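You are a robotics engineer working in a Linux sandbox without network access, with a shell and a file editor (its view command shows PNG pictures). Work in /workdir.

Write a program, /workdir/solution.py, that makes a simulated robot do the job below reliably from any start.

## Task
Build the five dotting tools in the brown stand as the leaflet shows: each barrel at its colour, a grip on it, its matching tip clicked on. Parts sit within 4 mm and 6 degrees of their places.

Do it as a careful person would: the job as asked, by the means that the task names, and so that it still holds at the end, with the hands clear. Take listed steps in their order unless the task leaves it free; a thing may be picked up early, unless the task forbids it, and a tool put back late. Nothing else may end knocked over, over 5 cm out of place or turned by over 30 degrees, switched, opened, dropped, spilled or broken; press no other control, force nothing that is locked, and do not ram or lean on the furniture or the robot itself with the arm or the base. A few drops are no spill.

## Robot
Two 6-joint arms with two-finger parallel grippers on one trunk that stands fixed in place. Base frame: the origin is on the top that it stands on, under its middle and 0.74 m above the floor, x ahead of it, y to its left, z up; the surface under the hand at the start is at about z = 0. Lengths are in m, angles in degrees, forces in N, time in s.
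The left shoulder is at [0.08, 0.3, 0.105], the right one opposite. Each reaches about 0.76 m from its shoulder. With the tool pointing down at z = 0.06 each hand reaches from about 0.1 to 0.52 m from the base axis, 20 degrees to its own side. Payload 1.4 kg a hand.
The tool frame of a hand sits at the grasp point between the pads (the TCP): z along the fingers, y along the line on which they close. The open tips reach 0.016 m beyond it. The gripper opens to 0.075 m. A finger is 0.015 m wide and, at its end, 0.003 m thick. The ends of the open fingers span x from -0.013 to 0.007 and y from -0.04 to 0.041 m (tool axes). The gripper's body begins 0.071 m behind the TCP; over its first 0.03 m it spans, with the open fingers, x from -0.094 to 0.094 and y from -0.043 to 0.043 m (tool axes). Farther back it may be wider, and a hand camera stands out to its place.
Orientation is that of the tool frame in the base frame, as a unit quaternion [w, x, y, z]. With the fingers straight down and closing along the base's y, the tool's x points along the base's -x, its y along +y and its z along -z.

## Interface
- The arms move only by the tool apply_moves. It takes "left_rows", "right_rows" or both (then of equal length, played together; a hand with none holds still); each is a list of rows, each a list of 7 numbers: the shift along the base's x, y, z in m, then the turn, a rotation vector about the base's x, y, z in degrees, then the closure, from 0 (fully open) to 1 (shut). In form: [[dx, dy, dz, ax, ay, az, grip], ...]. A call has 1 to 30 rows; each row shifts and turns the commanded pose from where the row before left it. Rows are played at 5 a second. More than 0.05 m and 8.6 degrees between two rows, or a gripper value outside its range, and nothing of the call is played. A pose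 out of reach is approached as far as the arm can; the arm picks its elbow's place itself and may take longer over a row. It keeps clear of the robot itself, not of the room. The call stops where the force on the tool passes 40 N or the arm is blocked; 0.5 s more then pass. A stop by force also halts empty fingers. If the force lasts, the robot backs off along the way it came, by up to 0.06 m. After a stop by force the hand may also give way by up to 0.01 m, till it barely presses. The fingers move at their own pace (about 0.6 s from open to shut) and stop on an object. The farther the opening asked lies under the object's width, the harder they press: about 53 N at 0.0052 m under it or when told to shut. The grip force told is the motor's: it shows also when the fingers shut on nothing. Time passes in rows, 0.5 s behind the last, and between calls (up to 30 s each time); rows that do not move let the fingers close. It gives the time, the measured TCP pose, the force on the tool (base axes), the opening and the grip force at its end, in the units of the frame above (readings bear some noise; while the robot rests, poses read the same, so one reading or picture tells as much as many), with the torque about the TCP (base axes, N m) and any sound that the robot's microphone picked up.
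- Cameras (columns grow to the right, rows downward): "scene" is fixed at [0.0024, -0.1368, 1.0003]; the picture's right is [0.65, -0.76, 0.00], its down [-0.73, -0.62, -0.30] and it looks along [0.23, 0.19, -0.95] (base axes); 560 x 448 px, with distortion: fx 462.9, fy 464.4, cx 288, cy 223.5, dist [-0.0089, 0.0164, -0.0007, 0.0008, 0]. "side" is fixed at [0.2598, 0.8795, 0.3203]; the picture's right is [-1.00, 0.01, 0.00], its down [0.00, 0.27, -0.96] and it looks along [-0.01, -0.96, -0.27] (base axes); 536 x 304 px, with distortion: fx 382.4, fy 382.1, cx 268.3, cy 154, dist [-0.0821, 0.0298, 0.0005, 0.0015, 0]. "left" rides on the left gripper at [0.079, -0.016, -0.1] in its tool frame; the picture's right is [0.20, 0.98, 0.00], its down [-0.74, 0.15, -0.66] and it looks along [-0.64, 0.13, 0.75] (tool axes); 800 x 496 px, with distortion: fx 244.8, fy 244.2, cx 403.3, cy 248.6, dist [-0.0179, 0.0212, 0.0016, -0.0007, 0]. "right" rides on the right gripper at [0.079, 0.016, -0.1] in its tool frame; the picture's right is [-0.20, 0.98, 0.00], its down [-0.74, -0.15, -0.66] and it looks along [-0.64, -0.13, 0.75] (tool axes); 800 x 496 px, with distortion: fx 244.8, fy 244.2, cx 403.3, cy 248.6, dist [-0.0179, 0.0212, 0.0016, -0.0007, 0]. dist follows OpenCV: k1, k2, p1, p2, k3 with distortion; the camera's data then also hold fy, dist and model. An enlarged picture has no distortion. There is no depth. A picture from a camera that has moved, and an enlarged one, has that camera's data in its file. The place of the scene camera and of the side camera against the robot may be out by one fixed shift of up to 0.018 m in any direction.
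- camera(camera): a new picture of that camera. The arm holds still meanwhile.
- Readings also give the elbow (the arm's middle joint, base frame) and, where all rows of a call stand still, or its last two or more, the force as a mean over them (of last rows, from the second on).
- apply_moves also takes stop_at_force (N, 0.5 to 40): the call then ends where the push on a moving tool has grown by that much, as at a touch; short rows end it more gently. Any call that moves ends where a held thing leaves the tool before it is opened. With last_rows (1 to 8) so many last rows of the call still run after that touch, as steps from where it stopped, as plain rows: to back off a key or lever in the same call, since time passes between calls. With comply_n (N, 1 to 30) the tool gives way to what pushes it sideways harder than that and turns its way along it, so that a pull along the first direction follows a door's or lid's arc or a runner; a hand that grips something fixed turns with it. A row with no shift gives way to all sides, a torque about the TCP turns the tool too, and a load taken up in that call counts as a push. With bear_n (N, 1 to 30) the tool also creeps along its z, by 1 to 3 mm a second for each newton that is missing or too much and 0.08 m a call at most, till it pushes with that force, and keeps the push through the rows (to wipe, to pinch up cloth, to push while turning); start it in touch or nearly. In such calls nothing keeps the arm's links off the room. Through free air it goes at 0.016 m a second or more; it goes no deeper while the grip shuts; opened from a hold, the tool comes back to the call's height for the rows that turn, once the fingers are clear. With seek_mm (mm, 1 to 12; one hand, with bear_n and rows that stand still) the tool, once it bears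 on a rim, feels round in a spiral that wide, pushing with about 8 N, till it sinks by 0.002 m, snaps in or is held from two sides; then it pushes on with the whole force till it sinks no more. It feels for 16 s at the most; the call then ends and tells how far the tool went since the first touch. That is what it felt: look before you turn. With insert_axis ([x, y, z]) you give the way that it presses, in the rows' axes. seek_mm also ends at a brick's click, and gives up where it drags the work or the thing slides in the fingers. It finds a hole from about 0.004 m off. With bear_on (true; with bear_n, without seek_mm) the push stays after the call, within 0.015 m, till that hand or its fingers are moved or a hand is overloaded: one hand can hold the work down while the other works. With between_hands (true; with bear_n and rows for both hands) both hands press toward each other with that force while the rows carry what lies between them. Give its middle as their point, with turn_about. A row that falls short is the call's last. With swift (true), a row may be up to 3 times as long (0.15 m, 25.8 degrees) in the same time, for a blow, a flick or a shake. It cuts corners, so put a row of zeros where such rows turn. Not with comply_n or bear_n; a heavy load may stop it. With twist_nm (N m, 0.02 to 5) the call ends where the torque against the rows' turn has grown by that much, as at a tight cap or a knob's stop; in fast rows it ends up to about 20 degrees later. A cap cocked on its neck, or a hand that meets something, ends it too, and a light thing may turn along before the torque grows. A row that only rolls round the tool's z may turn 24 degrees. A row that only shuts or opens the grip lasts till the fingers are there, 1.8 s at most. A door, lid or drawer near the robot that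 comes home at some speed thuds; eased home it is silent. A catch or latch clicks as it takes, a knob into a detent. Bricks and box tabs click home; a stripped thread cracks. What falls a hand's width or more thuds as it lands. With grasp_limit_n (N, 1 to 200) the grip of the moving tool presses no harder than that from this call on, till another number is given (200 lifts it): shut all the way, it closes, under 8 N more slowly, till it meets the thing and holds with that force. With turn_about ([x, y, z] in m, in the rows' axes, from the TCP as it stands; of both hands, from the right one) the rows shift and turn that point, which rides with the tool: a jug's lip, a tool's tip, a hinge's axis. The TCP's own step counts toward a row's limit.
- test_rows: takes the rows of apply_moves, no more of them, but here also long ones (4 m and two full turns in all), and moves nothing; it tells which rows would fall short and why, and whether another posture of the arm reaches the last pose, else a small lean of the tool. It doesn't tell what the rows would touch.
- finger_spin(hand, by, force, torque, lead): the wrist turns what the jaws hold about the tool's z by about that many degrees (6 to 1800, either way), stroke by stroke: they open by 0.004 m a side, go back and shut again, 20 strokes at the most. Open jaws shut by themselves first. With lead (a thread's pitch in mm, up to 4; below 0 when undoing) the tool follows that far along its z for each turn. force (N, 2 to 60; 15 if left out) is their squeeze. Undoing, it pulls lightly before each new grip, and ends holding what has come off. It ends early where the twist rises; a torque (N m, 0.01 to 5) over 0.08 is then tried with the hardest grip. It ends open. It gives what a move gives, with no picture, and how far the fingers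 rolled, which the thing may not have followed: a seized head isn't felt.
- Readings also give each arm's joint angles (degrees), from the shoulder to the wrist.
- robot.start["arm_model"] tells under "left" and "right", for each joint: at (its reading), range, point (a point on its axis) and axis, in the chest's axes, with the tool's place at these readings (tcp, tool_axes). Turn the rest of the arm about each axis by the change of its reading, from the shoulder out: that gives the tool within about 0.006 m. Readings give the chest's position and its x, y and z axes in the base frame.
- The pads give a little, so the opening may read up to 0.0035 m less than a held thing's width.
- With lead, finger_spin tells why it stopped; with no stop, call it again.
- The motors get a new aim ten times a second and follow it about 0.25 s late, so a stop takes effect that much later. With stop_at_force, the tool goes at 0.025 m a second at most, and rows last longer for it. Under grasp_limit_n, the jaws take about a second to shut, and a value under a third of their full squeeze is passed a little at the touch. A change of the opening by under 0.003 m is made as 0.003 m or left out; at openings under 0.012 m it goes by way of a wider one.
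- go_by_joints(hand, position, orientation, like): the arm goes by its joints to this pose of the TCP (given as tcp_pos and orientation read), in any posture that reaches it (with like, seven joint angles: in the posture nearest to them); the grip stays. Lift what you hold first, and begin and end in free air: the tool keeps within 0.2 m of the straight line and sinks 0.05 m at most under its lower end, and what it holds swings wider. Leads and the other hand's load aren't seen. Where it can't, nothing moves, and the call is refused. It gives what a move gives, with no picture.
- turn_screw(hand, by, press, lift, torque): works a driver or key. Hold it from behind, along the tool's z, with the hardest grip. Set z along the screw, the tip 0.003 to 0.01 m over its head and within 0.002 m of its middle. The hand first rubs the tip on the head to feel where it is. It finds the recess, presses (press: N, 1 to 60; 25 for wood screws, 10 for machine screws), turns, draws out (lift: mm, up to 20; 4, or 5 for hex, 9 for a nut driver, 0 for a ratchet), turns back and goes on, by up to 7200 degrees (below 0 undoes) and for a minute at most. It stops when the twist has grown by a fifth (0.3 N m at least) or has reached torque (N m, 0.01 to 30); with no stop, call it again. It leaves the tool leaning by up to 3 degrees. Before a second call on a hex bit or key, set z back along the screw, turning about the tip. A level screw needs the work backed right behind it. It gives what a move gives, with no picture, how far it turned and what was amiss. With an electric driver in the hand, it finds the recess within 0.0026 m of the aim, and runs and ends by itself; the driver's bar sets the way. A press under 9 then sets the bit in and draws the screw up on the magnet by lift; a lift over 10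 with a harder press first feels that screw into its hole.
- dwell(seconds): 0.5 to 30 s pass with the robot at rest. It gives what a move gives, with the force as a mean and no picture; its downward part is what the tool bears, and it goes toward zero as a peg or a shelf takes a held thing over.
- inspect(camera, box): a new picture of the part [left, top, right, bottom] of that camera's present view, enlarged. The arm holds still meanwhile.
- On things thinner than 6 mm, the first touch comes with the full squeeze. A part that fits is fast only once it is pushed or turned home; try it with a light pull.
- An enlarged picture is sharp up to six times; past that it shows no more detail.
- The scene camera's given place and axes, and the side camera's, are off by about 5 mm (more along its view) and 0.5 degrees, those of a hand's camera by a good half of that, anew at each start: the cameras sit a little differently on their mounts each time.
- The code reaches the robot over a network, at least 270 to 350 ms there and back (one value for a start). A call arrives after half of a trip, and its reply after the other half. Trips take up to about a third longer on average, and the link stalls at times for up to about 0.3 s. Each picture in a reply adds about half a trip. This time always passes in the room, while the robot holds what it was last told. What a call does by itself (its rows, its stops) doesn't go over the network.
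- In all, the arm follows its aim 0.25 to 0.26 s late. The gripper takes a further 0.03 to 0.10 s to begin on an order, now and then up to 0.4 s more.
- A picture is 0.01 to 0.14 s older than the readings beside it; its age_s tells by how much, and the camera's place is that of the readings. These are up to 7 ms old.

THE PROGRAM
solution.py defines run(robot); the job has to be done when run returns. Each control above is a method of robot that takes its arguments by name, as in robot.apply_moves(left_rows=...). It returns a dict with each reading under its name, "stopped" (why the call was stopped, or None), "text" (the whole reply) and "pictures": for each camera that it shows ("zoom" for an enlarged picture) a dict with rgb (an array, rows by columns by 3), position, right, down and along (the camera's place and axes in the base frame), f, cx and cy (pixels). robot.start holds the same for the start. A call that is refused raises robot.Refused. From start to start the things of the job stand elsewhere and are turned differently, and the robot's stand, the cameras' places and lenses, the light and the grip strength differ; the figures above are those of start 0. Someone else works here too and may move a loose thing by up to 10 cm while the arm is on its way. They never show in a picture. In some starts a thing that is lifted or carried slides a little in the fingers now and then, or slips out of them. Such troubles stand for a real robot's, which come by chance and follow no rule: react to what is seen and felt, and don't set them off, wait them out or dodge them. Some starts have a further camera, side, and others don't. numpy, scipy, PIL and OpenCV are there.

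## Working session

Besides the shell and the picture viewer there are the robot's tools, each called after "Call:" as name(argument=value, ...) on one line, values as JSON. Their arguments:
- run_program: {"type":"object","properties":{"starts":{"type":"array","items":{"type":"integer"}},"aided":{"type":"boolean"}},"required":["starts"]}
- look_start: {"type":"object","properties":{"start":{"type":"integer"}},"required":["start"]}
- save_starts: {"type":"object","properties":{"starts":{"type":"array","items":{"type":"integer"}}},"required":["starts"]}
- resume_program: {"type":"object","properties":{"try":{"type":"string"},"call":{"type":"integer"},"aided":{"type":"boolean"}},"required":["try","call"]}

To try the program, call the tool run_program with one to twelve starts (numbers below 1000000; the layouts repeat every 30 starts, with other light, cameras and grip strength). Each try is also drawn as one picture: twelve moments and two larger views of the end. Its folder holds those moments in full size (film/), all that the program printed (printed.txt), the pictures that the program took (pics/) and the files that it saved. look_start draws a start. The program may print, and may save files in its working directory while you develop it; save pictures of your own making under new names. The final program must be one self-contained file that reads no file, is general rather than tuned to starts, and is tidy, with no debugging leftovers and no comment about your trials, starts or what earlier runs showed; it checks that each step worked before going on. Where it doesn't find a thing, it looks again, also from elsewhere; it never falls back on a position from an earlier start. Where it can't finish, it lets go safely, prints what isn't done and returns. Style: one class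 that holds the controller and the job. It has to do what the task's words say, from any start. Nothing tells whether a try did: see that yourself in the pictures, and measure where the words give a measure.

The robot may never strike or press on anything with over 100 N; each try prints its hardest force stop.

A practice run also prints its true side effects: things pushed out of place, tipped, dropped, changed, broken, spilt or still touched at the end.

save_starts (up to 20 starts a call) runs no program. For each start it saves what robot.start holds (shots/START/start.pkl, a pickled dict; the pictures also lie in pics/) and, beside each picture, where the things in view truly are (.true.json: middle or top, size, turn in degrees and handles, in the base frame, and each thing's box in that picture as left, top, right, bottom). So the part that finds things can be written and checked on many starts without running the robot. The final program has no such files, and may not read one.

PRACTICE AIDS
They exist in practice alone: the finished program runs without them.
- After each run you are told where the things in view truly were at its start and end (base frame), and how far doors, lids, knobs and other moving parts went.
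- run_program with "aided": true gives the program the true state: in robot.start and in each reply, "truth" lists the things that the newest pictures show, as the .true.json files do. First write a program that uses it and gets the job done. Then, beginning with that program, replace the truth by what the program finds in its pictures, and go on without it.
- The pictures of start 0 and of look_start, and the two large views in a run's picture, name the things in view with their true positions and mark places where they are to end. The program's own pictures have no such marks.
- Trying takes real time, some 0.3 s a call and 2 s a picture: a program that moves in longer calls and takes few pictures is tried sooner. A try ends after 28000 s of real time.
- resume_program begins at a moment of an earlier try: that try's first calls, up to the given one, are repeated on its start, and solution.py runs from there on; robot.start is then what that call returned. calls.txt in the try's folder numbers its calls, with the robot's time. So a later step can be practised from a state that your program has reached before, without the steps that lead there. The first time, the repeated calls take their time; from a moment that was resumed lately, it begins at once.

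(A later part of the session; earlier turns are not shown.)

```bash
cd /workdir && cat src/30_motion.py src/40_calibrate.py
```

```text
    # ----- Keeping clear -----

    def spheres(self, hand, joints, opening, laden=False, as_read=False):
        """The centres (by posture) and radii of spheres for the hand, its load if laden, and last the arm's links."""
        arm = self.arms[hand]
        tools, points, axes = (self.forward if as_read else self.true_forward)(hand, joints)
        local = hand_spheres(opening, arm.mount[:3, 3])
        if laden and arm.held:
            load = part_spheres(arm.held.kind)
            local = np.vstack([local, np.column_stack([place(arm.in_hand, load[:, :3]), load[:, 3]])])
        before = LINK_SPHERES[:, 0].astype(int)
        spans = np.diff(points, axis=1)[:, before]
        links = points[:, before] + LINK_SPHERES[:, [1]] * spans + LINK_SPHERES[:, [2]] * np.cross(axes[:, [3]], spans)
        return np.concatenate([place(tools, local[:, :3]), links], 1), np.r_[local[:, 3], LINK_SPHERES[:, 3] * MM]

    def other_arm(self, hand):
        other = OTHER[hand]
        centres, radii = self.spheres(other, self.joints(other), self.opening(other), laden=True)
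        return centres[0], radii

    def room_distance(self, points, skip=()):
        """The distance from points to the table, the post, the walls, the board with what it bears, and the parts."""
        heights = points[..., 2]
        distances = [heights, np.hypot(points[..., 0], points[..., 1]) - np.interp(heights, POST_HEIGHTS, POST_RADII)]
        if self.stand:
            distances.append(box_distance(within(self.stand.pose, points), STAND_BOX))
            local = within(self.stand.pose if self.board is None else self.board, points)
            distances += [box_distance(local, box) for box in BOARD_BOXES] + [-box_distance(local, WITHIN_WALLS)]
            leaflet = (local - LEAFLET_FOOT) @ turn(LEAFLET_LEAN * LEFT)
            distances.append(box_distance(leaflet, LEAFLET_BOX) - 5 * MM)
        result = np.min(distances, axis=0)
        for part in self.parts:
            if not among(part, skip):
                near = np.abs(points - middle(part)).max(-1) < (0.11 if part.kind == "barrel" else 0.07)
                result[near] = np.minimum(result[near], part_distance(points[near], part) - 2 * MM)
        return result

    def own_clearance(self, hand, joints, opening):
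        """How far the hand keeps from its own arm and base by the readings, which is what the robot goes by."""
        centres, radii = self.spheres(hand, joints, opening, as_read=True)
        own = slice(-len(LINK_SPHERES))
        base = self.arms[hand].points[0] * (1, 1, 0)
        to_arm = np.linalg.norm(centres[:, own, None] - centres[:, None, UPPER_ARM], axis=-1) - radii[UPPER_ARM]
        distance = np.min([to_arm.min(-1), *(box_distance(centres[:, own] - base, box) for box in BASE_BOXES)], axis=0)
        return (distance - radii[own]).min(1) - 2 * MM - self.caution

    def clearance(self, hand, joints, opening, skip=(), arm_spheres=None, floor=None):
        """How far each posture keeps from the room, from the arm itself and from the other arm's spheres.

        With a floor, the hand is on its way: it and its load keep above that height too.
        """
        centres, radii = self.spheres(hand, joints, opening, laden=floor is not None)
        distance = self.room_distance(centres, [*skip, self.arms[hand].held])
        if arm_spheres:
            apart = (cdist(centres.reshape(-1, 3), arm_spheres[0]) - arm_spheres[1]).min(1)
            distance = np.minimum(distance, apart.reshape(distance.shape) - ARM_GAP - self.caution)
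        if floor is not None:
            distance[:, :UPPER_ARM.start] = np.minimum(distance, centres[..., 2] - floor)[:, :UPPER_ARM.start]
        return np.minimum((distance - radii).min(1), self.own_clearance(hand, joints, opening))

    def plan_path(self, hand, goal):
        """Postures that lead to the goal by straight moves of the joints, or None."""
        arm, start = self.arms[hand], self.joints(hand)
        others, opening = self.other_arm(hand), self.opening(hand)

        def clearance(joints):
            return self.clearance(hand, joints, opening, arm_spheres=others, floor=TRAVEL_FLOOR)

        ends = np.array([start, goal])
        at_ends = clearance(ends) - 2 * MM

        def free(joints):
            needed = (at_ends + 0.03 * cdist(joints * JOINT_WEIGHTS, ends * JOINT_WEIGHTS)).min(1)
            return clearance(joints) > np.minimum(needed, TRAVEL_GAP)

        def free_between(a, b):
            return free(np.linspace(a, b, 3 + int(np.linalg.norm((b - a) * JOINT_WEIGHTS) / 0.02))).all()

        if free_between(start, goal):
            return ends
        tools = self.forward(hand, ends)[0]
        moved = [shifted(tools, rise * UP - back * tools[:, :3, 2]) for rise in (0, 0.03, 0.06, 0.1, 0.15)
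                 for back in (0, 0.04, 0.08)]
        raised, margins = self.inverse(hand, np.concatenate(moved[1:]))
        mixed = start + self.random.uniform(size=(250, 6)) * (goal - start)
        mixed += self.random.normal(size=(250, 6)) * self.random.uniform(0.05, 0.5, (250, 1))
        nodes = np.vstack([raised[margins > 0], np.clip(mixed, *(arm.limits + (3 * DEG, -3 * DEG)).T)])
        nodes = np.vstack([ends, nodes[free(nodes)]])
        costs, checked = cdist(nodes * JOINT_WEIGHTS, nodes * JOINT_WEIGHTS) + 0.15, set()
        for _ in range(400):
            lengths, before = dijkstra(costs, indices=0, return_predecessors=True)
            if np.isinf(lengths[1]):
                break
            route = [1]
            while route[0]:
                route.insert(0, before[route[0]])
            for leg in set(zip(route, route[1:])) - checked:
                if not free_between(*nodes[list(leg)]):
                    costs[leg] = np.inf
                    break
                checked.add(leg)
            else:
                return nodes[route]
        return None

    # ----- Moving -----

    def play(self, hand, twists, **options):
        """Plays twists as rows. Returns why they were stopped, if they were."""
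        arm = self.arms[hand]
        rows = [[*twist[:3].tolist(), *(twist[3:] / DEG).tolist(), arm.closure] for twist in twists]
        for chunk in np.array_split(np.arange(len(rows)), -(-len(rows) // 30)):
            reply = self.robot.apply_moves(**{hand + "_rows": [rows[k] for k in chunk]}, **options)
            self.readings.update(reply)
            if arm.held:
                arm.held.clicked |= any(sound in (reply.get("heard") or "") for sound in ("snap", "click"))
                arm.held.pose = self.tool_pose(hand) @ arm.in_hand
                if not self.feels(hand, arm.held):
                    raise RuntimeError(f"the {arm.held.colour} {arm.held.kind} slipped out of the fingers")
            if "would meet" in reply["text"]:
                self.caution += 5 * MM
                raise RuntimeError(f"the {hand} arm came too near the robot itself")
            if reply["stopped"]:
                return reply["stopped"]
        return None

    def set_opening(self, hand, opening, **options):
        closure = float(np.clip(1 - opening / FULL_OPENING, 0, 1))
        if closure != self.arms[hand].closure:
            self.arms[hand].closure = closure
            self.play(hand, np.zeros((1, 6)), **options)

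    def twist_to(self, hand, target):
        """The twist that takes the tool to a true pose."""
        return twist_between(self.read_pose(hand), self.forward(hand, self.reach(hand, target)[0])[0][0])

    def move_by(self, hand, twist, step=15 * MM, **options):
        count = int(1 + max(np.linalg.norm(twist[:3]) / step, np.linalg.norm(twist[3:]) / (4 * DEG)))
        return self.play(hand, np.tile(twist / count, (count, 1)), **options)

    def glide(self, hand, target, **options):
        """Moves the tool in a straight line to a true pose. Returns why it was stopped, if it was."""
        return self.move_by(hand, self.twist_to(hand, target), **options)

    def rise(self, hand, height, **options):
        """Moves the tool straight up, or down. Returns how far it went."""
        start = self.tool_pose(hand)
        self.glide(hand, shifted(start, height * UP), **options)
        return self.tool_pose(hand)[2, 3] - start[2, 3]

    def travel(self, hand, goal, make_way=True):
        """Takes the arm to a posture through free air; the other arm makes way if it has to."""
        if np.abs(goal - self.joints(hand)).max() < 0.7 * DEG:
            return
        if make_way:
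            self.make_way(hand, goal)
        path = self.plan_path(hand, goal)
        if path is None and make_way:
            self.rest(OTHER[hand])
            path = self.plan_path(hand, goal)
        if path is None:
            raise RuntimeError(f"the {hand} arm finds no free way")
        self.arms[hand].skew, twists = np.eye(4), []
        for start, end in zip(path, path[1:]):
            tools = self.forward(hand, np.linspace(start, end, 200))[0]
            shifts, turns = np.linalg.norm(twist_between(tools[:-1], tools[1:]).reshape(-1, 2, 3), axis=2).T
            covered = np.r_[0, np.cumsum(np.maximum(shifts / (32 * MM), turns / (7.8 * DEG)))]
            speeds = np.r_[0, 0.5, np.ones(int(covered[-1])), 0.5]
            shares = np.interp(np.cumsum(speeds) / speeds.sum() * covered[-1], covered, np.linspace(0, 1, 200))
            tools = self.forward(hand, start + np.outer(shares, end - start))[0]
            twists += list(twist_between(tools[:-1], tools[1:]))
        stopped = self.play(hand, twists)
        missed = twist_between(self.read_pose(hand), self.forward(hand, goal)[0][0])
        if stopped or np.linalg.norm(missed[:3]) > 20 * MM:
            raise RuntimeError(f"the {hand} arm did not get there: {stopped}")

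    def make_way(self, hand, postures):
        """Sends the other arm to its rest if it is where this arm has to be."""
        centres, radii = self.spheres(hand, postures, self.opening(hand), laden=True)
        others, other_radii = self.other_arm(hand)
        apart = (cdist(centres.reshape(-1, 3), others) - other_radii).min(1).reshape(-1, len(radii)) - radii
        if apart.min() < ARM_GAP + self.caution:
            self.rest(OTHER[hand])

    def rest(self, hand):
        goal = self.reach(hand, pose(heading(0, 30 * DEG), (0.33, 0.33 * SIDE[hand], 0.22)))[0][0]
        self.travel(hand, goal, make_way=False)

    def viewpoint(self, hand, points, cost, distances=(0.14, 0.22), hands=(), arm_spheres=None, skip=()):
        """The posture, the present one or another, from which the hand's camera sees the points at the least cost.

        The cost is a function of the tools' poses and of the directions from the points to the camera.
        """
        arm, count, uniform = self.arms[hand], 6000, self.random.uniform
        points = np.reshape(points, (-1, 3))
        target = points.mean(0)
        rotations = heading(uniform(-np.pi, np.pi, count), uniform(-30, 85, count) * DEG)
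        looks = unit(np.column_stack([uniform(-0.45, 0, count), uniform(-0.7, 0.7, count), np.ones(count)]))
        reaches = arm.mount[:3, 3] + looks * uniform(*distances, (count, 1))
        tools = pose(rotations, target - np.einsum("nij,nj->ni", rotations, reaches))
        joints, margins = self.reach(hand, tools, most_turn=10.5 * DEG)
        joints = np.vstack([self.joints(hand), joints[margins > 4 * DEG]])
        tools = np.concatenate([self.tool_pose(hand)[None], tools[margins > 4 * DEG]])
        cameras = tools @ arm.mount
        eyes = cameras[:, :3, 3]
        local = place(np.linalg.inv(cameras), points)
        pixels = local[..., :2] / np.maximum(local[..., 2:], MM) * arm.focal + arm.centre
        costs = cost(tools, unit(eyes - target)) + 0.3 * np.linalg.norm((joints - joints[0]) * JOINT_WEIGHTS, axis=1)
        costs += 2 * ((pixels < 12) | (pixels > arm.size - 12)).any(-1).mean(-1)
        costs += 3 * np.linalg.norm(eyes - target, axis=1)
        costs[0] -= 0.25
        best, least = None, np.inf
        for batch in np.array_split(np.argsort(costs), 1 + len(costs) // 60):
            if costs[batch[0]] > least:
                break
            clear = self.clearance(hand, joints[batch], self.opening(hand), (), arm_spheres, TRAVEL_FLOOR - 15 * MM)
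            for k in batch[clear > np.where(batch == 0, 4 * MM, 8 * MM)]:
                if costs[k] < least:
                    sights = self.sight_clearance(eyes[k], points, [(tools[k], self.opening(hand)), *hands], skip)
                    total = costs[k] + 3 * np.clip(1 - sights / MM, 0, 1).mean()
                    best, least = (joints[k], total) if total < least else (best, least)
        return best

    # ----- The stand and the calibration -----

    def look_down(self, hand, points, border, distances=(0.2, 0.26)):
        """A picture from above of the points and so much around them, if the arm can take one."""
        goal = self.viewpoint(hand, points, lambda tools, eyes: 4 * (1 - eyes[:, 2]), distances, skip=self.parts)
        if goal is None:
            return None
        self.travel(hand, goal)
        return self.photograph(hand, points, border)

    @staticmethod
    def row_of_dots(view):
        """The stand's pose and its holes by colour, if the picture shows five dots of the five colours in a row."""
        dots = []
        for colour in COLOURS:
            for pixels in blobs(membership(view, colour) > 0.5, 25):
                centre, radius = cv2.minEnclosingCircle(np.float32(on_level(view, pixels, STAND_TOP)[:, :2] / MM))
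                if abs(radius * MM - DOT_RADIUS) < 2.5 * MM:
                    dots.append((colour, np.array([*centre, 0]) * MM + STAND_TOP * UP))
        for (_, first), (_, last) in permutations(dots, 2):
            along, length = unit(last - first), np.linalg.norm(last - first)
            row = [colour for spot in np.linspace(first, last, 5) for colour, dot in dots
                   if np.linalg.norm(dot - spot) < 5 * MM]
            if along[1] > 0 and sorted(row) == sorted(COLOURS) and abs(length / HOLE_SPACING - 4) < 0.4:
                axes = np.column_stack([np.cross(along, UP), along, UP])
                holes = {colour: (k - 2) * HOLE_SPACING * LEFT for k, colour in enumerate(row)}
                return Record(kind="stand", holes=holes, pose=pose(axes, (first + last) / 2 - axes @ (DOT_OFFSET * AHEAD)))
        return None

    def find_stand(self):
        """Looks for the stand from one place after another."""
        for x, y in STAND_SPOTS:
            for hand in sorted(self.arms, key=lambda hand: bool(self.arms[hand].held)):
                points = np.column_stack(grid([x - 0.04, x + 0.04], y + np.linspace(-0.2, 0.2, 5), [STAND_TOP]))
                view = self.look_down(hand, points, 0.04, (0.22, 0.3))
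                stand = view and self.row_of_dots(view)
                if stand:
                    return stand, view
        raise RuntimeError("the stand was not found")

    def calibrate_camera(self, hand):
        """Finds how the camera sits on the hand from its picture of the fingers."""
        arm = self.arms[hand]
        tips = np.array([(0, side * self.opening(hand) / 2, FINGER_END / 2) for side in (-1, 1)])
        view = self.photograph(hand, place(self.tool_pose(hand), tips), 14 * MM)
        arm.read_mount = np.linalg.inv(self.read_pose(hand)) @ view.read
        view.pose, view.spread = arm.read_mount, spread(ERROR_SIZES[-6], ERROR_SIZES[-1])
        fingers = Record(kind="fingers", pose=np.eye(4), opening=self.opening(hand))
        if self.fit([view], [fingers], [FIXED], 7 * MM).min() < 0.7:
            return False
        arm.mount = view.pose
        arm.errors[MOUNT_ERRORS] = twist_between(arm.read_mount, arm.mount)
        slots = arm.slots[MOUNT_ERRORS]
        self.covariance[np.ix_(slots, slots)] = view.doubt + spread(0.4 * MM, 0.1 * DEG)
        return True

    def sight_stand(self, hand, azimuth, pitch):
        """Moves the hand to about this heading and measures where its camera is against the stand."""
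        points = place(self.stand.pose, [hole + offset for hole in self.stand.holes.values()
                                         for offset in (DOT_OFFSET, 0)])

        def cost(tools, eyes):
            off = np.linalg.norm(turn_vector(tools[:, :3, :3] @ heading(azimuth, pitch).T), axis=1)
            return 6 * off + 20 * np.maximum(0.4 - eyes[:, 2], 0)

        goal = self.viewpoint(hand, points, cost, (0.15, 0.22))
        if goal is None:
            return None
        self.travel(hand, goal)
        camera, terms, _ = self.camera_model(hand, self.joints(hand))
        terms = carry(self.stand.pose[:3, 3] - camera[:3, 3])[:3] @ terms
        reach = np.clip(2.5 * np.sqrt(np.trace(terms @ self.covariance @ terms.T)), 8 * MM, 45 * MM)
        view = self.photograph(hand, points, 8 * MM + reach / 2)
        for search in (reach, 4 * MM):
            view.spread = spread(30 * MM, 10 * DEG) if search < reach else 4 * view.spread
            support = self.fit([view], [self.stand], [FIXED], search).min()
        view.on_stand = np.linalg.inv(self.stand.pose) @ view.pose
        return view if support > 0.75 else None

    def calibrate(self):
        """Learns the arms' errors, and the stand's place, from pictures of the stand from all sides."""
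        for hand in self.arms:
            for y in (0.4, 0.25, 0.5, 0.15):
                if self.calibrate_camera(hand):
                    break
                self.look_down(hand, np.array([0.25, y * SIDE[hand], 0]), 0)
            else:
                raise RuntimeError(f"the {hand} camera does not show its fingers")
        self.stand = self.find_stand()[0]
        stiffness, first_stand = np.linalg.inv(self.covariance), self.stand.pose
        expected, views = np.concatenate([arm.errors for arm in self.arms.values()]), []
        for hand in self.arms:
            for azimuth, pitch in CALIBRATION_HEADINGS:
                view = self.sight_stand(hand, -SIDE[hand] * azimuth * DEG, pitch * DEG)
                views += [view] if view else []
                for _ in range(3):
                    strayed = np.r_[np.concatenate([arm.errors for arm in self.arms.values()]) - expected,
                                    twist_between(first_stand, self.stand.pose)]
                    information, pull = stiffness.copy(), -stiffness @ strayed
                    for view in views:
                        camera, terms, noise = self.camera_model(view.hand, view.joints)
                        weighted = terms.T @ np.linalg.inv(noise + view.doubt)
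                        information += weighted @ terms
                        pull += weighted @ twist_between(camera, self.stand.pose @ view.on_stand)
                    self.covariance = np.linalg.inv(information)
                    change = self.covariance @ pull
                    self.stand.pose = twisted(self.stand.pose, change[-6:])
                    for arm in self.arms.values():
                        arm.errors += change[arm.slots]
                        arm.mount = twisted(arm.read_mount, arm.errors[MOUNT_ERRORS])
            if sum(view.hand == hand for view in views) < 3:
                raise RuntimeError(f"the {hand} arm could not be calibrated")
        self.board, self.last_seen = self.stand.pose, self.stand.pose[:3, 3]
```

```bash
cd /workdir && cat src/50_parts.py src/60_plan.py
```

```text
    # ----- Finding the parts -----

    def level_at(self, point):
        """The height of what a loose part would rest on there, and the distance to the edge of that."""
        for frame, box in ((self.stand.pose, STAND_BOX), (self.board, BOARD_BOXES[0])):
            outside = box_distance(within(frame, point)[:2], box[:, :2])
            if outside < 0:
                return frame[2, 3] + box[1, 2], -outside
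        return self.board[2, 3] - STAND_TOP, outside

    def guesses(self, view, kind, colour, pixels):
        """The ways of resting that would best give a patch of the picture."""
        patch = cv2.convexHull(np.float32(pixels))
        centre = (pixels.min(0) + pixels.max(0)) / 2
        level = self.level_at(on_level(view, centre, self.stand.pose[2, 3] + 7 * MM))[0]
        if level < self.stand.pose[2, 3] - 5 * MM:
            level = self.level_at(on_level(view, centre, BOARD_TOP + 7 * MM))[0]
        length = PROFILES[kind][-1, 0]
        bore = enclosed(pixels) if kind == "grip" else []
        if len(bore) > 0.06 * len(pixels):
            foot = on_level(view, bore.mean(0), level + length) - length * UP
            return [new_part(kind, colour, UP, foot)]
        stances = [(UP, length / 2)] + [(unit(flat - LYING_SLOPES[kind] * UP), height)
                                        for flat in circle(72 if kind == "barrel" else 24)
                                        for height in LYING_HEIGHTS[kind]]
        rated = []
        for axis, height in stances:
            part = new_part(kind, colour, axis, on_level(view, centre, level + height) - length / 2 * axis)
            shape = silhouette(view, part)
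            drift = np.float32(centre - (shape.min(0) + shape.max(0))[0] / 2)
            part.pose[:3, 3] = on_level(view, centre + drift, level + height) - length / 2 * axis
            shape += drift
            shared = cv2.intersectConvexConvex(shape, patch)[0]
            rated.append((shared / (cv2.contourArea(shape) + cv2.contourArea(patch) - shared), part))
        chosen = []
        for overlap, part in sorted(rated, key=lambda pair: -pair[0]):
            alike = [part.pose[:3, 2] @ other.pose[:3, 2] for other in chosen]
            if overlap > 0.45 and len(chosen) < 3 and all((abs(a) if kind == "grip" else a) < 0.8 for a in alike):
                chosen.append(part)
        return chosen

    def measure(self, part, view, reach):
        """Fits a resting part to a picture. Returns the share of its outline that the picture bears out."""
        on_edge = self.level_at(middle(part))[1] < 8 * MM + PROFILES[part.kind][-1, 0] / 2
        lean = 0.3 if abs(part.pose[2, 2]) > 0.99 else 8 if on_edge else 2
        lever = carry(part.pose[:3, 3] - middle(part))
        doubt = spread(MM * np.array([8, 8, 4 if on_edge or part.kind == "barrel" else 1.2]), DEG * np.array([lean, lean, 15]))
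        view.spread = FIXED
        return self.fit([view], [part], [lever @ doubt @ lever.T], reach)[0, 0]

    def settle(self, part):
        """Sets a part that was seen a little over or under the table's, the board's or the stand's top down on it."""
        gaps = self.board[2, 3] - STAND_TOP + np.array([0, BOARD_TOP, STAND_TOP]) - part_points(part)[:, 2].min()
        gap = min(gaps, key=abs)
        part.pose = shifted(part.pose, gap * (abs(gap) < 5 * MM) * UP)

    def detect(self, view):
        """Brings what is known of the loose parts up to date with a picture."""
        dots = place(self.stand.pose, [hole + DOT_OFFSET for hole in self.stand.holes.values()])
        known = [part for part in self.parts if self.is_loose(part)]
        self.parts = [part for part in self.parts if not self.is_loose(part)]
        taken = [(part.kind, part.colour) for part in self.parts if part.kind != "grip"]
        found = [Record(**vars(part)) for part in known if self.share_in_view(view, part, 0) > 0.7]
        for colour in ("white", *COLOURS):
            if colour in ("blue", "purple", "green"):
                widen_membership(view, colour)
            kinds = [kind for kind in PROFILES if (kind == "grip") == (colour == "white") and (kind, colour) not in taken]
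            for pixels in patches(view, colour):
                if np.linalg.norm(dots - on_level(view, pixels.mean(0), dots[0, 2]), axis=1).min() > 4 * MM:
                    found += [part for kind in kinds for part in self.guesses(view, kind, colour, pixels)]
        found = [part for part in found if box_distance(within(self.board, middle(part)), WORK_AREA) < 0
                 and unit(view.pose[:3, 3] - middle(part))[2] > 0.15]
        for part in found:
            part.quality = self.measure(part, view, 5 * MM) * min(1, self.share_in_view(view, part, 0) / 0.7)
        shown = []
        for part in sorted(found, key=lambda part: -part.quality):
            centre = project(view, middle(part))
            covered = [cv2.pointPolygonTest(silhouette(view, other), centre, False) > 0 for other in shown + self.parts]
            least = LEAST_QUALITY[part.kind] - 0.15 * any(same_place(part, other) for other in known)
            if part.quality > least and not any(covered + [same(part, other) for other in shown]):
                self.settle(part)
                shown.append(part)
        self.parts += shown
        for part in known:
            twin = next((other for other in shown if same(part, other)), None)
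            if twin:
                self.forget(twin)
                if twin.quality > part.quality - 0.15 or not same_place(part, twin):
                    part.pose, part.quality = twin.pose, twin.quality
            if twin or self.share_in_view(view, part, 8 * MM) < 0.9:
                self.parts.append(part)

    def share_in_view(self, view, part, margin):
        """The share of a part's outline that lies so far inside the picture and clear of what might hide it."""
        eye = view.pose[:3, 3]
        points = place(part.pose, np.vstack([edge[0] for edge in part_outline(part, eye)]))
        pixels, border = project(view, points), 3 + margin * view.focal / np.linalg.norm(middle(part) - eye)
        inside = ((pixels > border) & (pixels < view.size - border)).all(1)
        return np.mean(inside & (self.sight_clearance(eye, points, view.hands, [part]) > max(margin / 2, 0.6 * MM)))

    def is_loose(self, part):
        return not part.seat and not among(part, [arm.held for arm in self.arms.values()])

    def loose_parts(self, kind, colour):
        return [part for part in self.parts
                if self.is_loose(part) and part.kind == kind and part.colour in (colour, "white")]

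    def forget(self, part):
        self.parts = [other for other in self.parts if other is not part]

    def lose(self, part):
        """Gives up what is known of a part, except where to look for it."""
        self.forget(part)
        self.last_seen, self.part_missing = middle(part), True

    def scan(self, spot, radius=0.1):
        """Looks for parts around a spot with the nearer hand that is free."""
        points = spot * (1, 1, 0) + BOARD_TOP * UP + radius * circle(6)
        for hand in sorted(self.arms, key=lambda hand: -SIDE[hand] * (spot[1] - 0.02)):
            if not self.arms[hand].held:
                self.set_opening(hand, FULL_OPENING)
                view = self.look_down(hand, points, 35 * MM)
                if view:
                    return self.detect(view)

    def search(self, kind, colour, near):
        """The loose parts that can serve; if none is known, looks near a point and then everywhere."""
        spots = place(self.board, np.pad(SEARCH_SPOTS, ((0, 0), (0, 1))))
        spots = [near, *sorted(spots, key=lambda spot: np.linalg.norm(spot - near))]
        for spot in spots:
            if self.loose_parts(kind, colour):
                break
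            self.scan(spot + np.r_[self.random.uniform(-0.02, 0.02, 2), 0])
        return self.loose_parts(kind, colour)

    # ----- Choosing how to hold a part -----

    def built(self, kind, colour):
        """The part of this kind that has been set on the tool of this colour, or None."""
        return next((part for part in self.parts if (part.kind, part.seat) == (kind, colour)), None)

    def tool_parts(self, colour):
        return [part for part in self.parts if part.seat == colour]

    def seat_pose(self, kind, colour):
        """Where a part of this kind is to end in the tool of this colour."""
        height = SEAT_HEIGHTS[kind] - ENTRY_DEPTHS["barrel"]
        return self.stand.pose @ pose(np.eye(3), self.stand.holes[colour] + height * UP)

    def cheapest(self, hand, ways, costs, opening, skip, slack=0):
        """The cost and the index of the best of the tool's ways (columns), each given from its end backward.

        With slack, a way that was chosen before still passes when it has become a little tighter.
        """
        joints, margins = self.reach(hand, ways)
        joints, margins = joints.reshape(len(ways), -1, 6), margins.reshape(len(ways), -1).min(0)
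        bends = (joints[0] - self.arms[hand].at)[:, 4:] ** 2 @ (0.5, 0.1)
        reachable = margins > (3 - 2 * slack) * DEG
        costs = costs + bends + np.where(reachable, np.maximum(1.2 - margins / (12 * DEG), 0) ** 2, np.inf)
        best = np.inf, None
        for batch in np.array_split(np.argsort(costs), 1 + len(costs) // 6):
            if len(batch) and costs[batch[0]] < best[0]:
                clear = self.clearance(hand, joints[:, batch].reshape(-1, 6), opening, skip)
                clear = clear.reshape(len(ways), -1).min(0) / MM
                totals = costs[batch] + np.where(clear > -1.5 * slack, np.maximum(1 - clear / 2, 0) ** 2, np.inf)
                best = min(best, (totals.min(), batch[totals.argmin()]), key=lambda choice: choice[0])
        return best

    def best_take(self, hand, part, grasp, near=None):
        """The cost of taking a resting part with a grasp, the part's frame, and the grasp spun about its axis."""
        origin, axis = part.pose[:3, 3], part.pose[:3, 2]
        frames = [pose_along(axis, origin)]
        if part.kind == "grip":
            frames.append(pose_along(-axis, origin + PROFILES["grip"][-1, 0] * axis))
        options = [(frame, spun) for frame in frames for spun in SPINS @ grasp
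                   if abs((frame @ spun)[2, 1]) < 0.55 and (frame @ spun)[2, 2] < -0.4]
        if not options:
            return np.inf, None
        tools = np.array([frame @ spun for frame, spun in options])
        eyes = (shifted(tools, 20 * MM * UP) @ self.arms[hand].mount)[:, :3, 3]
        marks = place(part.pose, np.outer((0.2, 0.5, 0.8), PROFILES[part.kind][-1, 0] * UP))
        costs = 4 * abs(tools[:, 2, 1]) + 2 * np.mean(self.sight_clearance(eyes, marks, (), [part]) < 3 * MM, axis=1)
        if near is not None:
            costs += 2 * np.linalg.norm(twist_between(near, tools)[:, 3:], axis=1)
        cost, best = self.cheapest(hand, way_down(tools), costs, open_width(part.kind), [part], near is not None)
        return cost, None if best is None else options[best]

    def best_seating(self, hand, kind, colour, grasp, slack=0):
        """The cost of seating a part that is held with this grasp, and the tool's pose then."""
        tools = self.seat_pose(kind, colour) @ SPINS @ grasp
        cost, best = self.cheapest(hand, way_down(tools), 0, open_width(kind), self.tool_parts(colour), slack)
        return cost, None if best is None else tools[best]

    def plan_take(self, part, colour=None):
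        """The best way to take a part straight to its seat on a tool, or with no colour merely to lift it; or None."""
        best = Record(cost=np.inf)
        for own_cost, grasp in grasps(part.kind, for_seating=bool(colour)):
            for hand in self.arms if own_cost < best.cost else ():
                across = SIDE[hand] * (middle(part)[1] - self.stand.pose[1, 3]) < 0
                cost = own_cost + across + self.best_take(hand, part, grasp)[0]
                if colour and cost < best.cost:
                    cost += self.best_seating(hand, part.kind, colour, grasp)[0]
                if cost < best.cost:
                    best = Record(cost=cost, hand=hand, part=part, grasp=grasp, direct=bool(colour))
        return best if best.cost < np.inf else None

    def plan_laying(self, hand, colour=None):
        """The tool's pose for laying the held part on a clear spot, if it can be, one that it can be seated from."""
        part, grasp = self.arms[hand].held, np.linalg.inv(self.arms[hand].in_hand)
        length = PROFILES[part.kind][-1, 0]
        stances = [(unit(flat - LYING_SLOPES[part.kind] * UP), LYING_HEIGHTS[part.kind][0]) for flat in circle(12)]
        stances.sort(key=lambda stance: -stance[0][0])
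        stances += [(UP, length / 2)] if part.kind != "barrel" else []
        x, y = grid(MM * np.array([-70, -30, 10, 50]), MM * np.r_[-330:-150:40, -80:81:80, 170:350:40])
        spots = place(self.board, np.column_stack([x, y, 0 * x + BOARD_TOP - STAND_TOP]))
        handy = self.stand.pose[:3, 3] + 0.19 * SIDE[hand] * LEFT
        fallback = None
        for spot in sorted(spots, key=lambda spot: np.linalg.norm(spot - handy)):
            for axis, height in stances:
                laid = new_part(part.kind, part.colour, axis, spot + height * UP - length / 2 * axis)
                if self.room_distance(part_points(laid) * (1, 1, 0) + 27 * MM * UP, [part]).min() > 17 * MM:
                    take = self.best_take(hand, laid, shifted(grasp, -3 * MM * grasp[:3, 2]))[1]
                    if take:
                        tool = take[0] @ shifted(take[1], 3 * MM * take[1][:3, 2])
                        fallback = tool if fallback is None else fallback
                        if not colour or self.plan_take(laid, colour):
                            return tool
        return fallback

    def wrist_give(self, hand, tools, force):
        """The twists by which the soft wrist gives way at these poses of the tool to a force on the fingers' ends."""
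        tools, points, axes = self.true_forward(hand, self.reach(hand, tools)[0])
        points, axes = points[:, 3:], axes[:, 3:]
        angles = WRIST_COMPLIANCE * np.cross(axes, place(tools, [10 * MM * UP]) - points) @ force
        motions = np.concatenate([np.cross(axes, tools[:, None, :3, 3] - points), axes], -1)
        return np.einsum("nj,njk->nk", angles, motions)

    def plan_press(self, part):
        """The hand and its way, from the end backward, to a hold from above with the wrist in line with the push."""
        upright = pose(np.eye(3), place(part.pose, HOLDS[part.kind].press_height * MM * UP))
        ways = np.array([np.concatenate([upright @ SPINS @ grasp_at(pitch + 20 * DEG * out, -25 * MM * out, 30 * MM * out)
                                         for pitch in PRESS_PITCHES]) for out in (0, 0.3, 0.65, 1)])
        choices = []
        for hand in self.arms:
            bends = np.linalg.norm(self.wrist_give(hand, ways[0], 10 * UP)[:, 3:], axis=1)
            cost, best = self.cheapest(hand, ways, bends / DEG, open_width(part.kind), self.tool_parts(part.seat))
            choices += [] if best is None else [(cost, hand, ways[:, best])]
        if not choices:
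            raise RuntimeError(f"no hand can get at the {part.seat} tool from above")
        return min(choices, key=lambda choice: choice[0])[1:]
```

```bash
cd /workdir && cat src/70_handle.py
```

```text
    # ----- Taking a part and laying it down -----

    def feels(self, hand, part):
        """Whether the shut fingers are about as far apart as the part is wide."""
        return -4 * MM < self.opening(hand) - HOLDS[part.kind].width * MM < 3.5 * MM

    def held_spread(self, hand, slide):
        """How far a held part may be from where it is thought to be: it cannot move toward a finger."""
        tool = self.tool_pose(hand)
        lever = carry(self.arms[hand].held.pose[:3, 3] - place(tool, 10 * MM * UP))
        return lever @ spread((slide, 0.5 * MM, slide), DEG * np.array([0.7, 5, 0.7]), tool[:3, :3]) @ lever.T

    def close_on(self, hand, part):
        """Shuts the fingers on a part, which that brings to their middle."""
        self.set_opening(hand, 0)
        if not self.feels(hand, part):
            self.lose(part)
            raise RuntimeError(f"the fingers did not get hold of the {part.colour} {part.kind}")
        in_hand = np.linalg.inv(self.tool_pose(hand)) @ part.pose
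        height = within(in_hand, 10 * MM * UP)[2]
        axis = unit(in_hand[:3, 2] * (1, 0, 1))
        self.arms[hand].in_hand = pose_along(axis, place(in_hand, height * UP) * (1, 0, 1) - height * axis)
        self.arms[hand].held, part.pose = part, self.tool_pose(hand) @ self.arms[hand].in_hand

    def let_go(self, hand, away=None):
        """Opens the fingers a little and takes them to a pose, or straight up."""
        part, self.arms[hand].held = self.arms[hand].held, None
        self.set_opening(hand, open_width(part.kind))
        self.glide(hand, shifted(self.tool_pose(hand), HOVER * UP) if away is None else away)

    def take(self, plan):
        """Picks a part up, looking at it and its neighbours on the way down and at it in the fingers.

        Returns False, with the hand still empty, if the part turns out not to lie as the plan has it.
        """
        hand, part, arm = plan.hand, plan.part, self.arms[plan.hand]
        self.set_opening(hand, open_width(part.kind))
        hover = shifted(np.matmul(*self.best_take(hand, part, plan.grasp)[1]), HOVER * UP)
        self.travel(hand, self.reach(hand, hover)[0][0])
        self.last_seen = middle(part)
        self.detect(self.photograph(hand, part_points(part), 30 * MM))
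        if not among(part, self.parts):
            self.scan(self.last_seen)
            return False
        take = self.best_take(hand, part, plan.grasp, hover)[1]
        if not take or np.linalg.norm(middle(part) - self.last_seen) > 20 * MM:
            return False
        part.pose, grasp = take
        change = twist_between(hover, shifted(part.pose @ grasp, HOVER * UP))
        if np.linalg.norm(change * (1, 1, 0, 0.03, 0.03, 0.03)) > 7 * MM:
            self.glide(hand, shifted(part.pose @ grasp, HOVER * UP))
        self.glide(hand, shifted(part.pose @ grasp, 20 * MM * UP), stop_at_force=15)
        view = self.photograph(hand, part_points(part), 10 * MM)
        if self.share_in_view(view, part, 0) > 0.3 and self.measure(part, view, 6 * MM) < 0.45:
            self.lose(part)
            raise RuntimeError(f"the {part.colour} {part.kind} is not where it was")
        part.pose = pose_along(part.pose[:3, 2], part.pose[:3, 3])
        for _ in range(2):
            self.glide(hand, part.pose @ grasp, step=8 * MM, stop_at_force=12)
            if np.linalg.norm((self.tool_pose(hand) - part.pose @ grasp)[:3, 3]) < 1.2 * MM:
                break
        self.close_on(hand, part)
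        self.rise(hand, HOVER)
        view = self.photograph(hand, part_points(part), 10 * MM)
        view.spread = FIXED
        self.fit([view], [part], [self.held_spread(hand, 2 * MM)], 6 * MM)
        arm.in_hand = np.linalg.inv(self.tool_pose(hand)) @ part.pose
        return True

    def lay_down(self, hand, colour=None):
        """Lays the held part on the board, if it can be, so that it can be taken to its seat on a tool."""
        part, tool = self.arms[hand].held, self.plan_laying(hand, colour)
        if tool is None:
            raise RuntimeError(f"there is no room to lay the {part.colour} {part.kind} down")
        self.travel(hand, self.reach(hand, shifted(tool, HOVER * UP))[0][0])
        self.glide(hand, shifted(tool, 12 * MM * UP))
        self.glide(hand, tool, step=4 * MM, stop_at_force=10)
        self.let_go(hand)
        part.quality = 0

    # ----- Looking at a seat -----

    def move_stand(self, new):
        """Follows the stand, which slides on the board, with all that it bears."""
        moved = twist_between(self.stand.pose, new) * (1, 1, 0, 0, 0, 1)
        change = twisted(self.stand.pose, moved) @ np.linalg.inv(self.stand.pose)
        for thing in (self.stand, *(part for part in self.parts if part.seat)):
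            thing.pose = change @ thing.pose

    def find_stand_again(self):
        stand, view = self.find_stand()
        self.move_stand(stand.pose)
        view.spread = FIXED
        stand.pose = self.stand.pose
        if self.fit([view], [stand], [spread(MM * np.array([4, 4, 1]), DEG * np.array([0.3, 0.3, 2]))], 6 * MM) > 0.5:
            self.move_stand(stand.pose)

    def watch(self, hand, kind, colour, other_tools):
        """Takes a hand to where its camera sees a seat, crosswise to the other's view and clear of its poses."""
        other = OTHER[hand]
        entry = place(self.seat_pose(kind, colour), ENTRY_DEPTHS[kind] * UP)
        points = entry + np.outer(MM * np.array([0.5, 60, 115] if kind == "barrel" else [-45, -4, 3, 22]), UP)
        across = unit(((other_tools[0] @ self.arms[other].mount)[:3, 3] - entry) * (1, 1, 0))
        centres, radii = self.spheres(other, self.reach(other, other_tools)[0], open_width(kind))

        def cost(tools, eyes):
            tried = sum(3 * np.exp((eyes @ sight - 1) / 0.04) for sight in self.poor_sights)
            return 4 * (unit(eyes * (1, 1, 0)) @ across) ** 2 + 4 * (eyes[:, 2] - 0.25) ** 2 + tried

        self.set_opening(hand, FULL_OPENING)
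        goal = self.viewpoint(hand, points, cost, (0.12, 0.2), [(other_tools[0], self.opening(other))],
                              (centres.reshape(-1, 3), np.tile(radii, len(other_tools))),
                              [*self.tool_parts(colour), self.arms[other].held])
        if goal is None:
            raise RuntimeError(f"the {hand} camera finds no place to watch the {colour} tool from")
        self.travel(hand, goal, make_way=False)

    def go_to_seat(self, hand, kind, colour, way):
        """Brings a hand to the beginning of its way to a seat, given from the end backward, and the other to watch."""
        self.make_way(hand, self.reach(hand, way)[0])
        self.travel(hand, self.reach(hand, way[-1])[0][0])
        self.watch(OTHER[hand], kind, colour, way)

    def compare(self, hand, part, colour, doubt, reach):
        """Measures a part and what takes it with both cameras. Returns the seat, or None if they were not made out.

        The hand's own camera is taken as right, so that its moves can go by the result. What the other one turns out
        to be off by is kept as its skew till its arm moves on.
        """
        seat = self.seat_pose(part.kind, colour)
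        entry = place(seat, ENTRY_DEPTHS[part.kind] * UP)
        if part.kind == "barrel":
            taker, taker_doubt = self.stand, spread((reach / 2, reach / 2, MM), DEG * np.array([0.3, 0.3, 1]))
            points = entry + np.array([DOT_OFFSET, -DOT_OFFSET / 2])
        else:
            taker = self.built("barrel", colour)
            taker.pose = self.seat_pose("barrel", colour)
            lever = carry(taker.pose[:3, 3] - entry)
            taker_doubt = lever @ spread((reach / 2, reach / 2, MM), 0.7 * DEG) @ lever.T
            points = entry - np.outer((0, 45 * MM), UP)
        views = [self.photograph(name, np.vstack([points, part_points(part)]), 6 * MM + reach) for name in (hand, OTHER[hand])]
        watcher, expected = self.arms[OTHER[hand]], views[1].pose
        views[0].spread, views[1].spread = FIXED, views[1].spread + spread(2.5 * MM, 0.4 * DEG)
        views[1].pose = expected @ watcher.skew
        taker_before, part_before = taker.pose, part.pose
        support = self.fit(views, [part, taker], [doubt, taker_doubt], reach)
        change, taker.pose = taker.pose @ np.linalg.inv(taker_before), taker_before
        self.report(change @ seat, part, support)
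        if support[0, 0] < 0.2 or support[1].min() < 0.35 or support.max(0).min() < 0.6:
            part.pose = part_before
            self.poor_sights.append(unit(views[1].pose[:3, 3] - entry))
            return None
        watcher.skew = np.linalg.inv(expected) @ views[1].pose
        moved = change @ self.stand.pose if taker is self.stand else shifted(self.stand.pose, place(change, entry) - entry)
        measured = part.pose
        self.move_stand(moved)
        part.pose = measured
        return change @ seat

    def report(self, seat, part, support):
        pass

    def look_at_held(self, hand, colour, reaches):
        """Measures the held part against its seat, looking farther afield if need be. Returns the seat."""
        arm = self.arms[hand]
        for reach in reaches:
            seat = self.compare(hand, arm.held, colour, self.held_spread(hand, reach / 2), reach)
            if seat is not None:
                arm.in_hand = np.linalg.inv(self.tool_pose(hand)) @ arm.held.pose
                return seat
        self.seat_missing = True
        raise RuntimeError(f"the {arm.held.kind} and its seat on the {colour} tool were not made out")

    def look_at_seated(self, hand, part):
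        """Measures a part that has been let go on its seat. Returns the seat, or None if the part is not on it."""
        for reach in (6 * MM, 14 * MM):
            seat = self.compare(hand, part, part.seat, spread(reach / 2, 6 * DEG if part.kind == "tip" else DEG), reach)
            if seat is not None:
                off = within(seat, part.pose[:3, 3])
                part.height = off[2]
                return seat if np.hypot(*off[:2]) < 3 * MM and off[2] < ENTRY_DEPTHS[part.kind] + MM else None
        return None

    # ----- Seating a part -----

    def aim(self, hand, seat, height):
        """The tool's pose that puts the held part upright on the seat's axis, so high above the seat."""
        part = self.arms[hand].held
        righted = turn(np.cross(part.pose[:3, 2], seat[:3, 2])) @ part.pose[:3, :3]
        return pose(righted, place(seat, height * UP)) @ np.linalg.inv(self.arms[hand].in_hand)

    def line_up(self, hand, colour, seat):
        """Brings the held part to just above what takes it. Returns its height over the seat."""
        part = self.arms[hand].held
        wanted = ENTRY_DEPTHS[part.kind] + 2 * MM
        for leeway in np.linspace(1, 2, 8):
            self.glide(hand, self.aim(hand, seat, wanted))
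            seat = self.look_at_held(hand, colour, (3 * MM, 8 * MM))
            off, tilt = within(seat, part.pose[:3, 3]), np.linalg.norm(np.cross(part.pose[:3, 2], seat[:3, 2]))
            if max(np.hypot(*off[:2]) / ENTRY_TOLERANCES[part.kind], abs(off[2] - wanted) / (2 * MM), tilt / DEG) < leeway:
                return off[2]
        raise RuntimeError(f"the {part.kind} could not be lined up with the {colour} tool")

    def feel_in(self, hand, colour):
        """Rubs the held part, which bears lightly on its rim, in circles till it is in. Returns its height, or None."""
        part = self.arms[hand].held
        inside = ENTRY_DEPTHS[part.kind] - (1.2 if part.kind == "tip" else 3) * MM
        for radius in (0, 1.5 * MM, 3 * MM):
            if radius:
                loop = np.vstack([0 * UP, radius * circle(8), radius * AHEAD, 0 * UP])
                self.play(hand, np.pad(np.diff(loop, axis=0), ((0, 0), (0, 3))))
            off = within(self.look_at_held(hand, colour, (4 * MM, 8 * MM)), part.pose[:3, 3])
            if np.hypot(*off[:2]) < 2.5 * MM and off[2] < inside:
                return off[2]
        return None

    def enter(self, hand, colour):
        """Gets the held part started in or on what takes it. Returns its height over the seat.

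        A tip needs a push for that, and then sticks: in doubt it is let go, as lifting it would draw the barrel out.
        """
        part = self.arms[hand].held
        for _ in range(3):
            height = self.line_up(hand, colour, self.look_at_held(hand, colour, (6 * MM, 14 * MM)))
            depth = height - ENTRY_DEPTHS[part.kind] + 5 * MM
            self.rise(hand, -depth, step=3 * MM)
            if part.kind == "tip":
                part.seat, give = colour, self.wrist_give(hand, self.tool_pose(hand), TIP_START_FORCE * UP)[0]
                self.move_by(hand, -give, step=8 * MM)
                try:
                    height = self.feel_in(hand, colour)
                finally:
                    self.move_by(hand, give, step=8 * MM)
            else:
                height = self.feel_in(hand, colour)
            if height is not None:
                part.seat = colour
                return height
            part.seat = None
            self.rise(hand, depth + 5 * MM)
        raise RuntimeError(f"the {part.kind} does not go onto the {colour} tool")

    def seat_part(self, hand, colour):
        """Carries the held part to its seat, slides it as far as it goes lightly, and lets go."""
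        part = self.arms[hand].held
        seated = self.best_seating(hand, part.kind, colour, np.linalg.inv(self.arms[hand].in_hand), slack=1)[1]
        if seated is None:
            return self.lay_down(hand, colour)
        entry = ENTRY_DEPTHS[part.kind]
        over = [shifted(seated, (entry + more) * UP) for more in (2 * MM, 18 * MM)]
        self.go_to_seat(hand, part.kind, colour, np.array([over[0], *way_down(seated), over[1]]))
        height = self.enter(hand, colour)
        for _ in range(0 if part.kind == "tip" else 5):
            depth = min(height, 14 * MM)
            went = -self.rise(hand, -depth, step=5 * MM, stop_at_force=10)
            height -= went
            if height < 2 * MM or went < depth / 2:
                break
        self.let_go(hand)
        self.check(hand, part)

    def check(self, hand, part):
        """Makes sure that a part is on its seat; if it is not made out, the other hand looks from elsewhere."""
        if self.look_at_seated(hand, part) is None:
            self.watch(OTHER[hand], part.kind, part.seat, self.tool_pose(hand)[None])
            if self.look_at_seated(hand, part) is None:
                self.lose(part)
                raise RuntimeError(f"the {part.kind} is not on the {part.seat} tool")

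    def press(self, hand, seat):
        """Pushes the held part down in steps that keep it upright, till it clicks or the force is full; eases off."""
        part = self.arms[hand].held
        height = within(seat, part.pose[:3, 3])[2]
        self.glide(hand, self.aim(hand, seat, height), step=3 * MM)
        strain = np.r_[height * UP, 0, 0, 0]
        for _ in range(25):
            twist = self.twist_to(hand, self.aim(hand, seat, within(seat, part.pose[:3, 3])[2] - 3.5 * MM))
            stopped = self.move_by(hand, twist, step=3 * MM)
            strain += twist
            if stopped or part.clicked or self.readings[hand + "_wrist_force"][2] > HOLDS[part.kind].force:
                break
        if not stopped:
            self.move_by(hand, -strain, step=8 * MM)

    def press_home(self, part):
        """Takes a part that is not yet home on its seat from above, and presses it down."""
        hand, way = self.plan_press(part)
        expected = place(part.pose, HOLDS[part.kind].press_height * MM * UP)
        self.set_opening(hand, open_width(part.kind))
        self.go_to_seat(hand, part.kind, part.seat, way)
        self.check(hand, part)
        if self.is_done(part.kind, part.seat):
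            return
        way = shifted(way, place(part.pose, HOLDS[part.kind].press_height * MM * UP) - expected)
        self.glide(hand, way[1])
        self.glide(hand, way[0], step=5 * MM)
        self.close_on(hand, part)
        self.press(hand, self.look_at_held(hand, part.seat, (4 * MM, 8 * MM)))
        self.let_go(hand, way[-1])
        self.check(hand, part)
```

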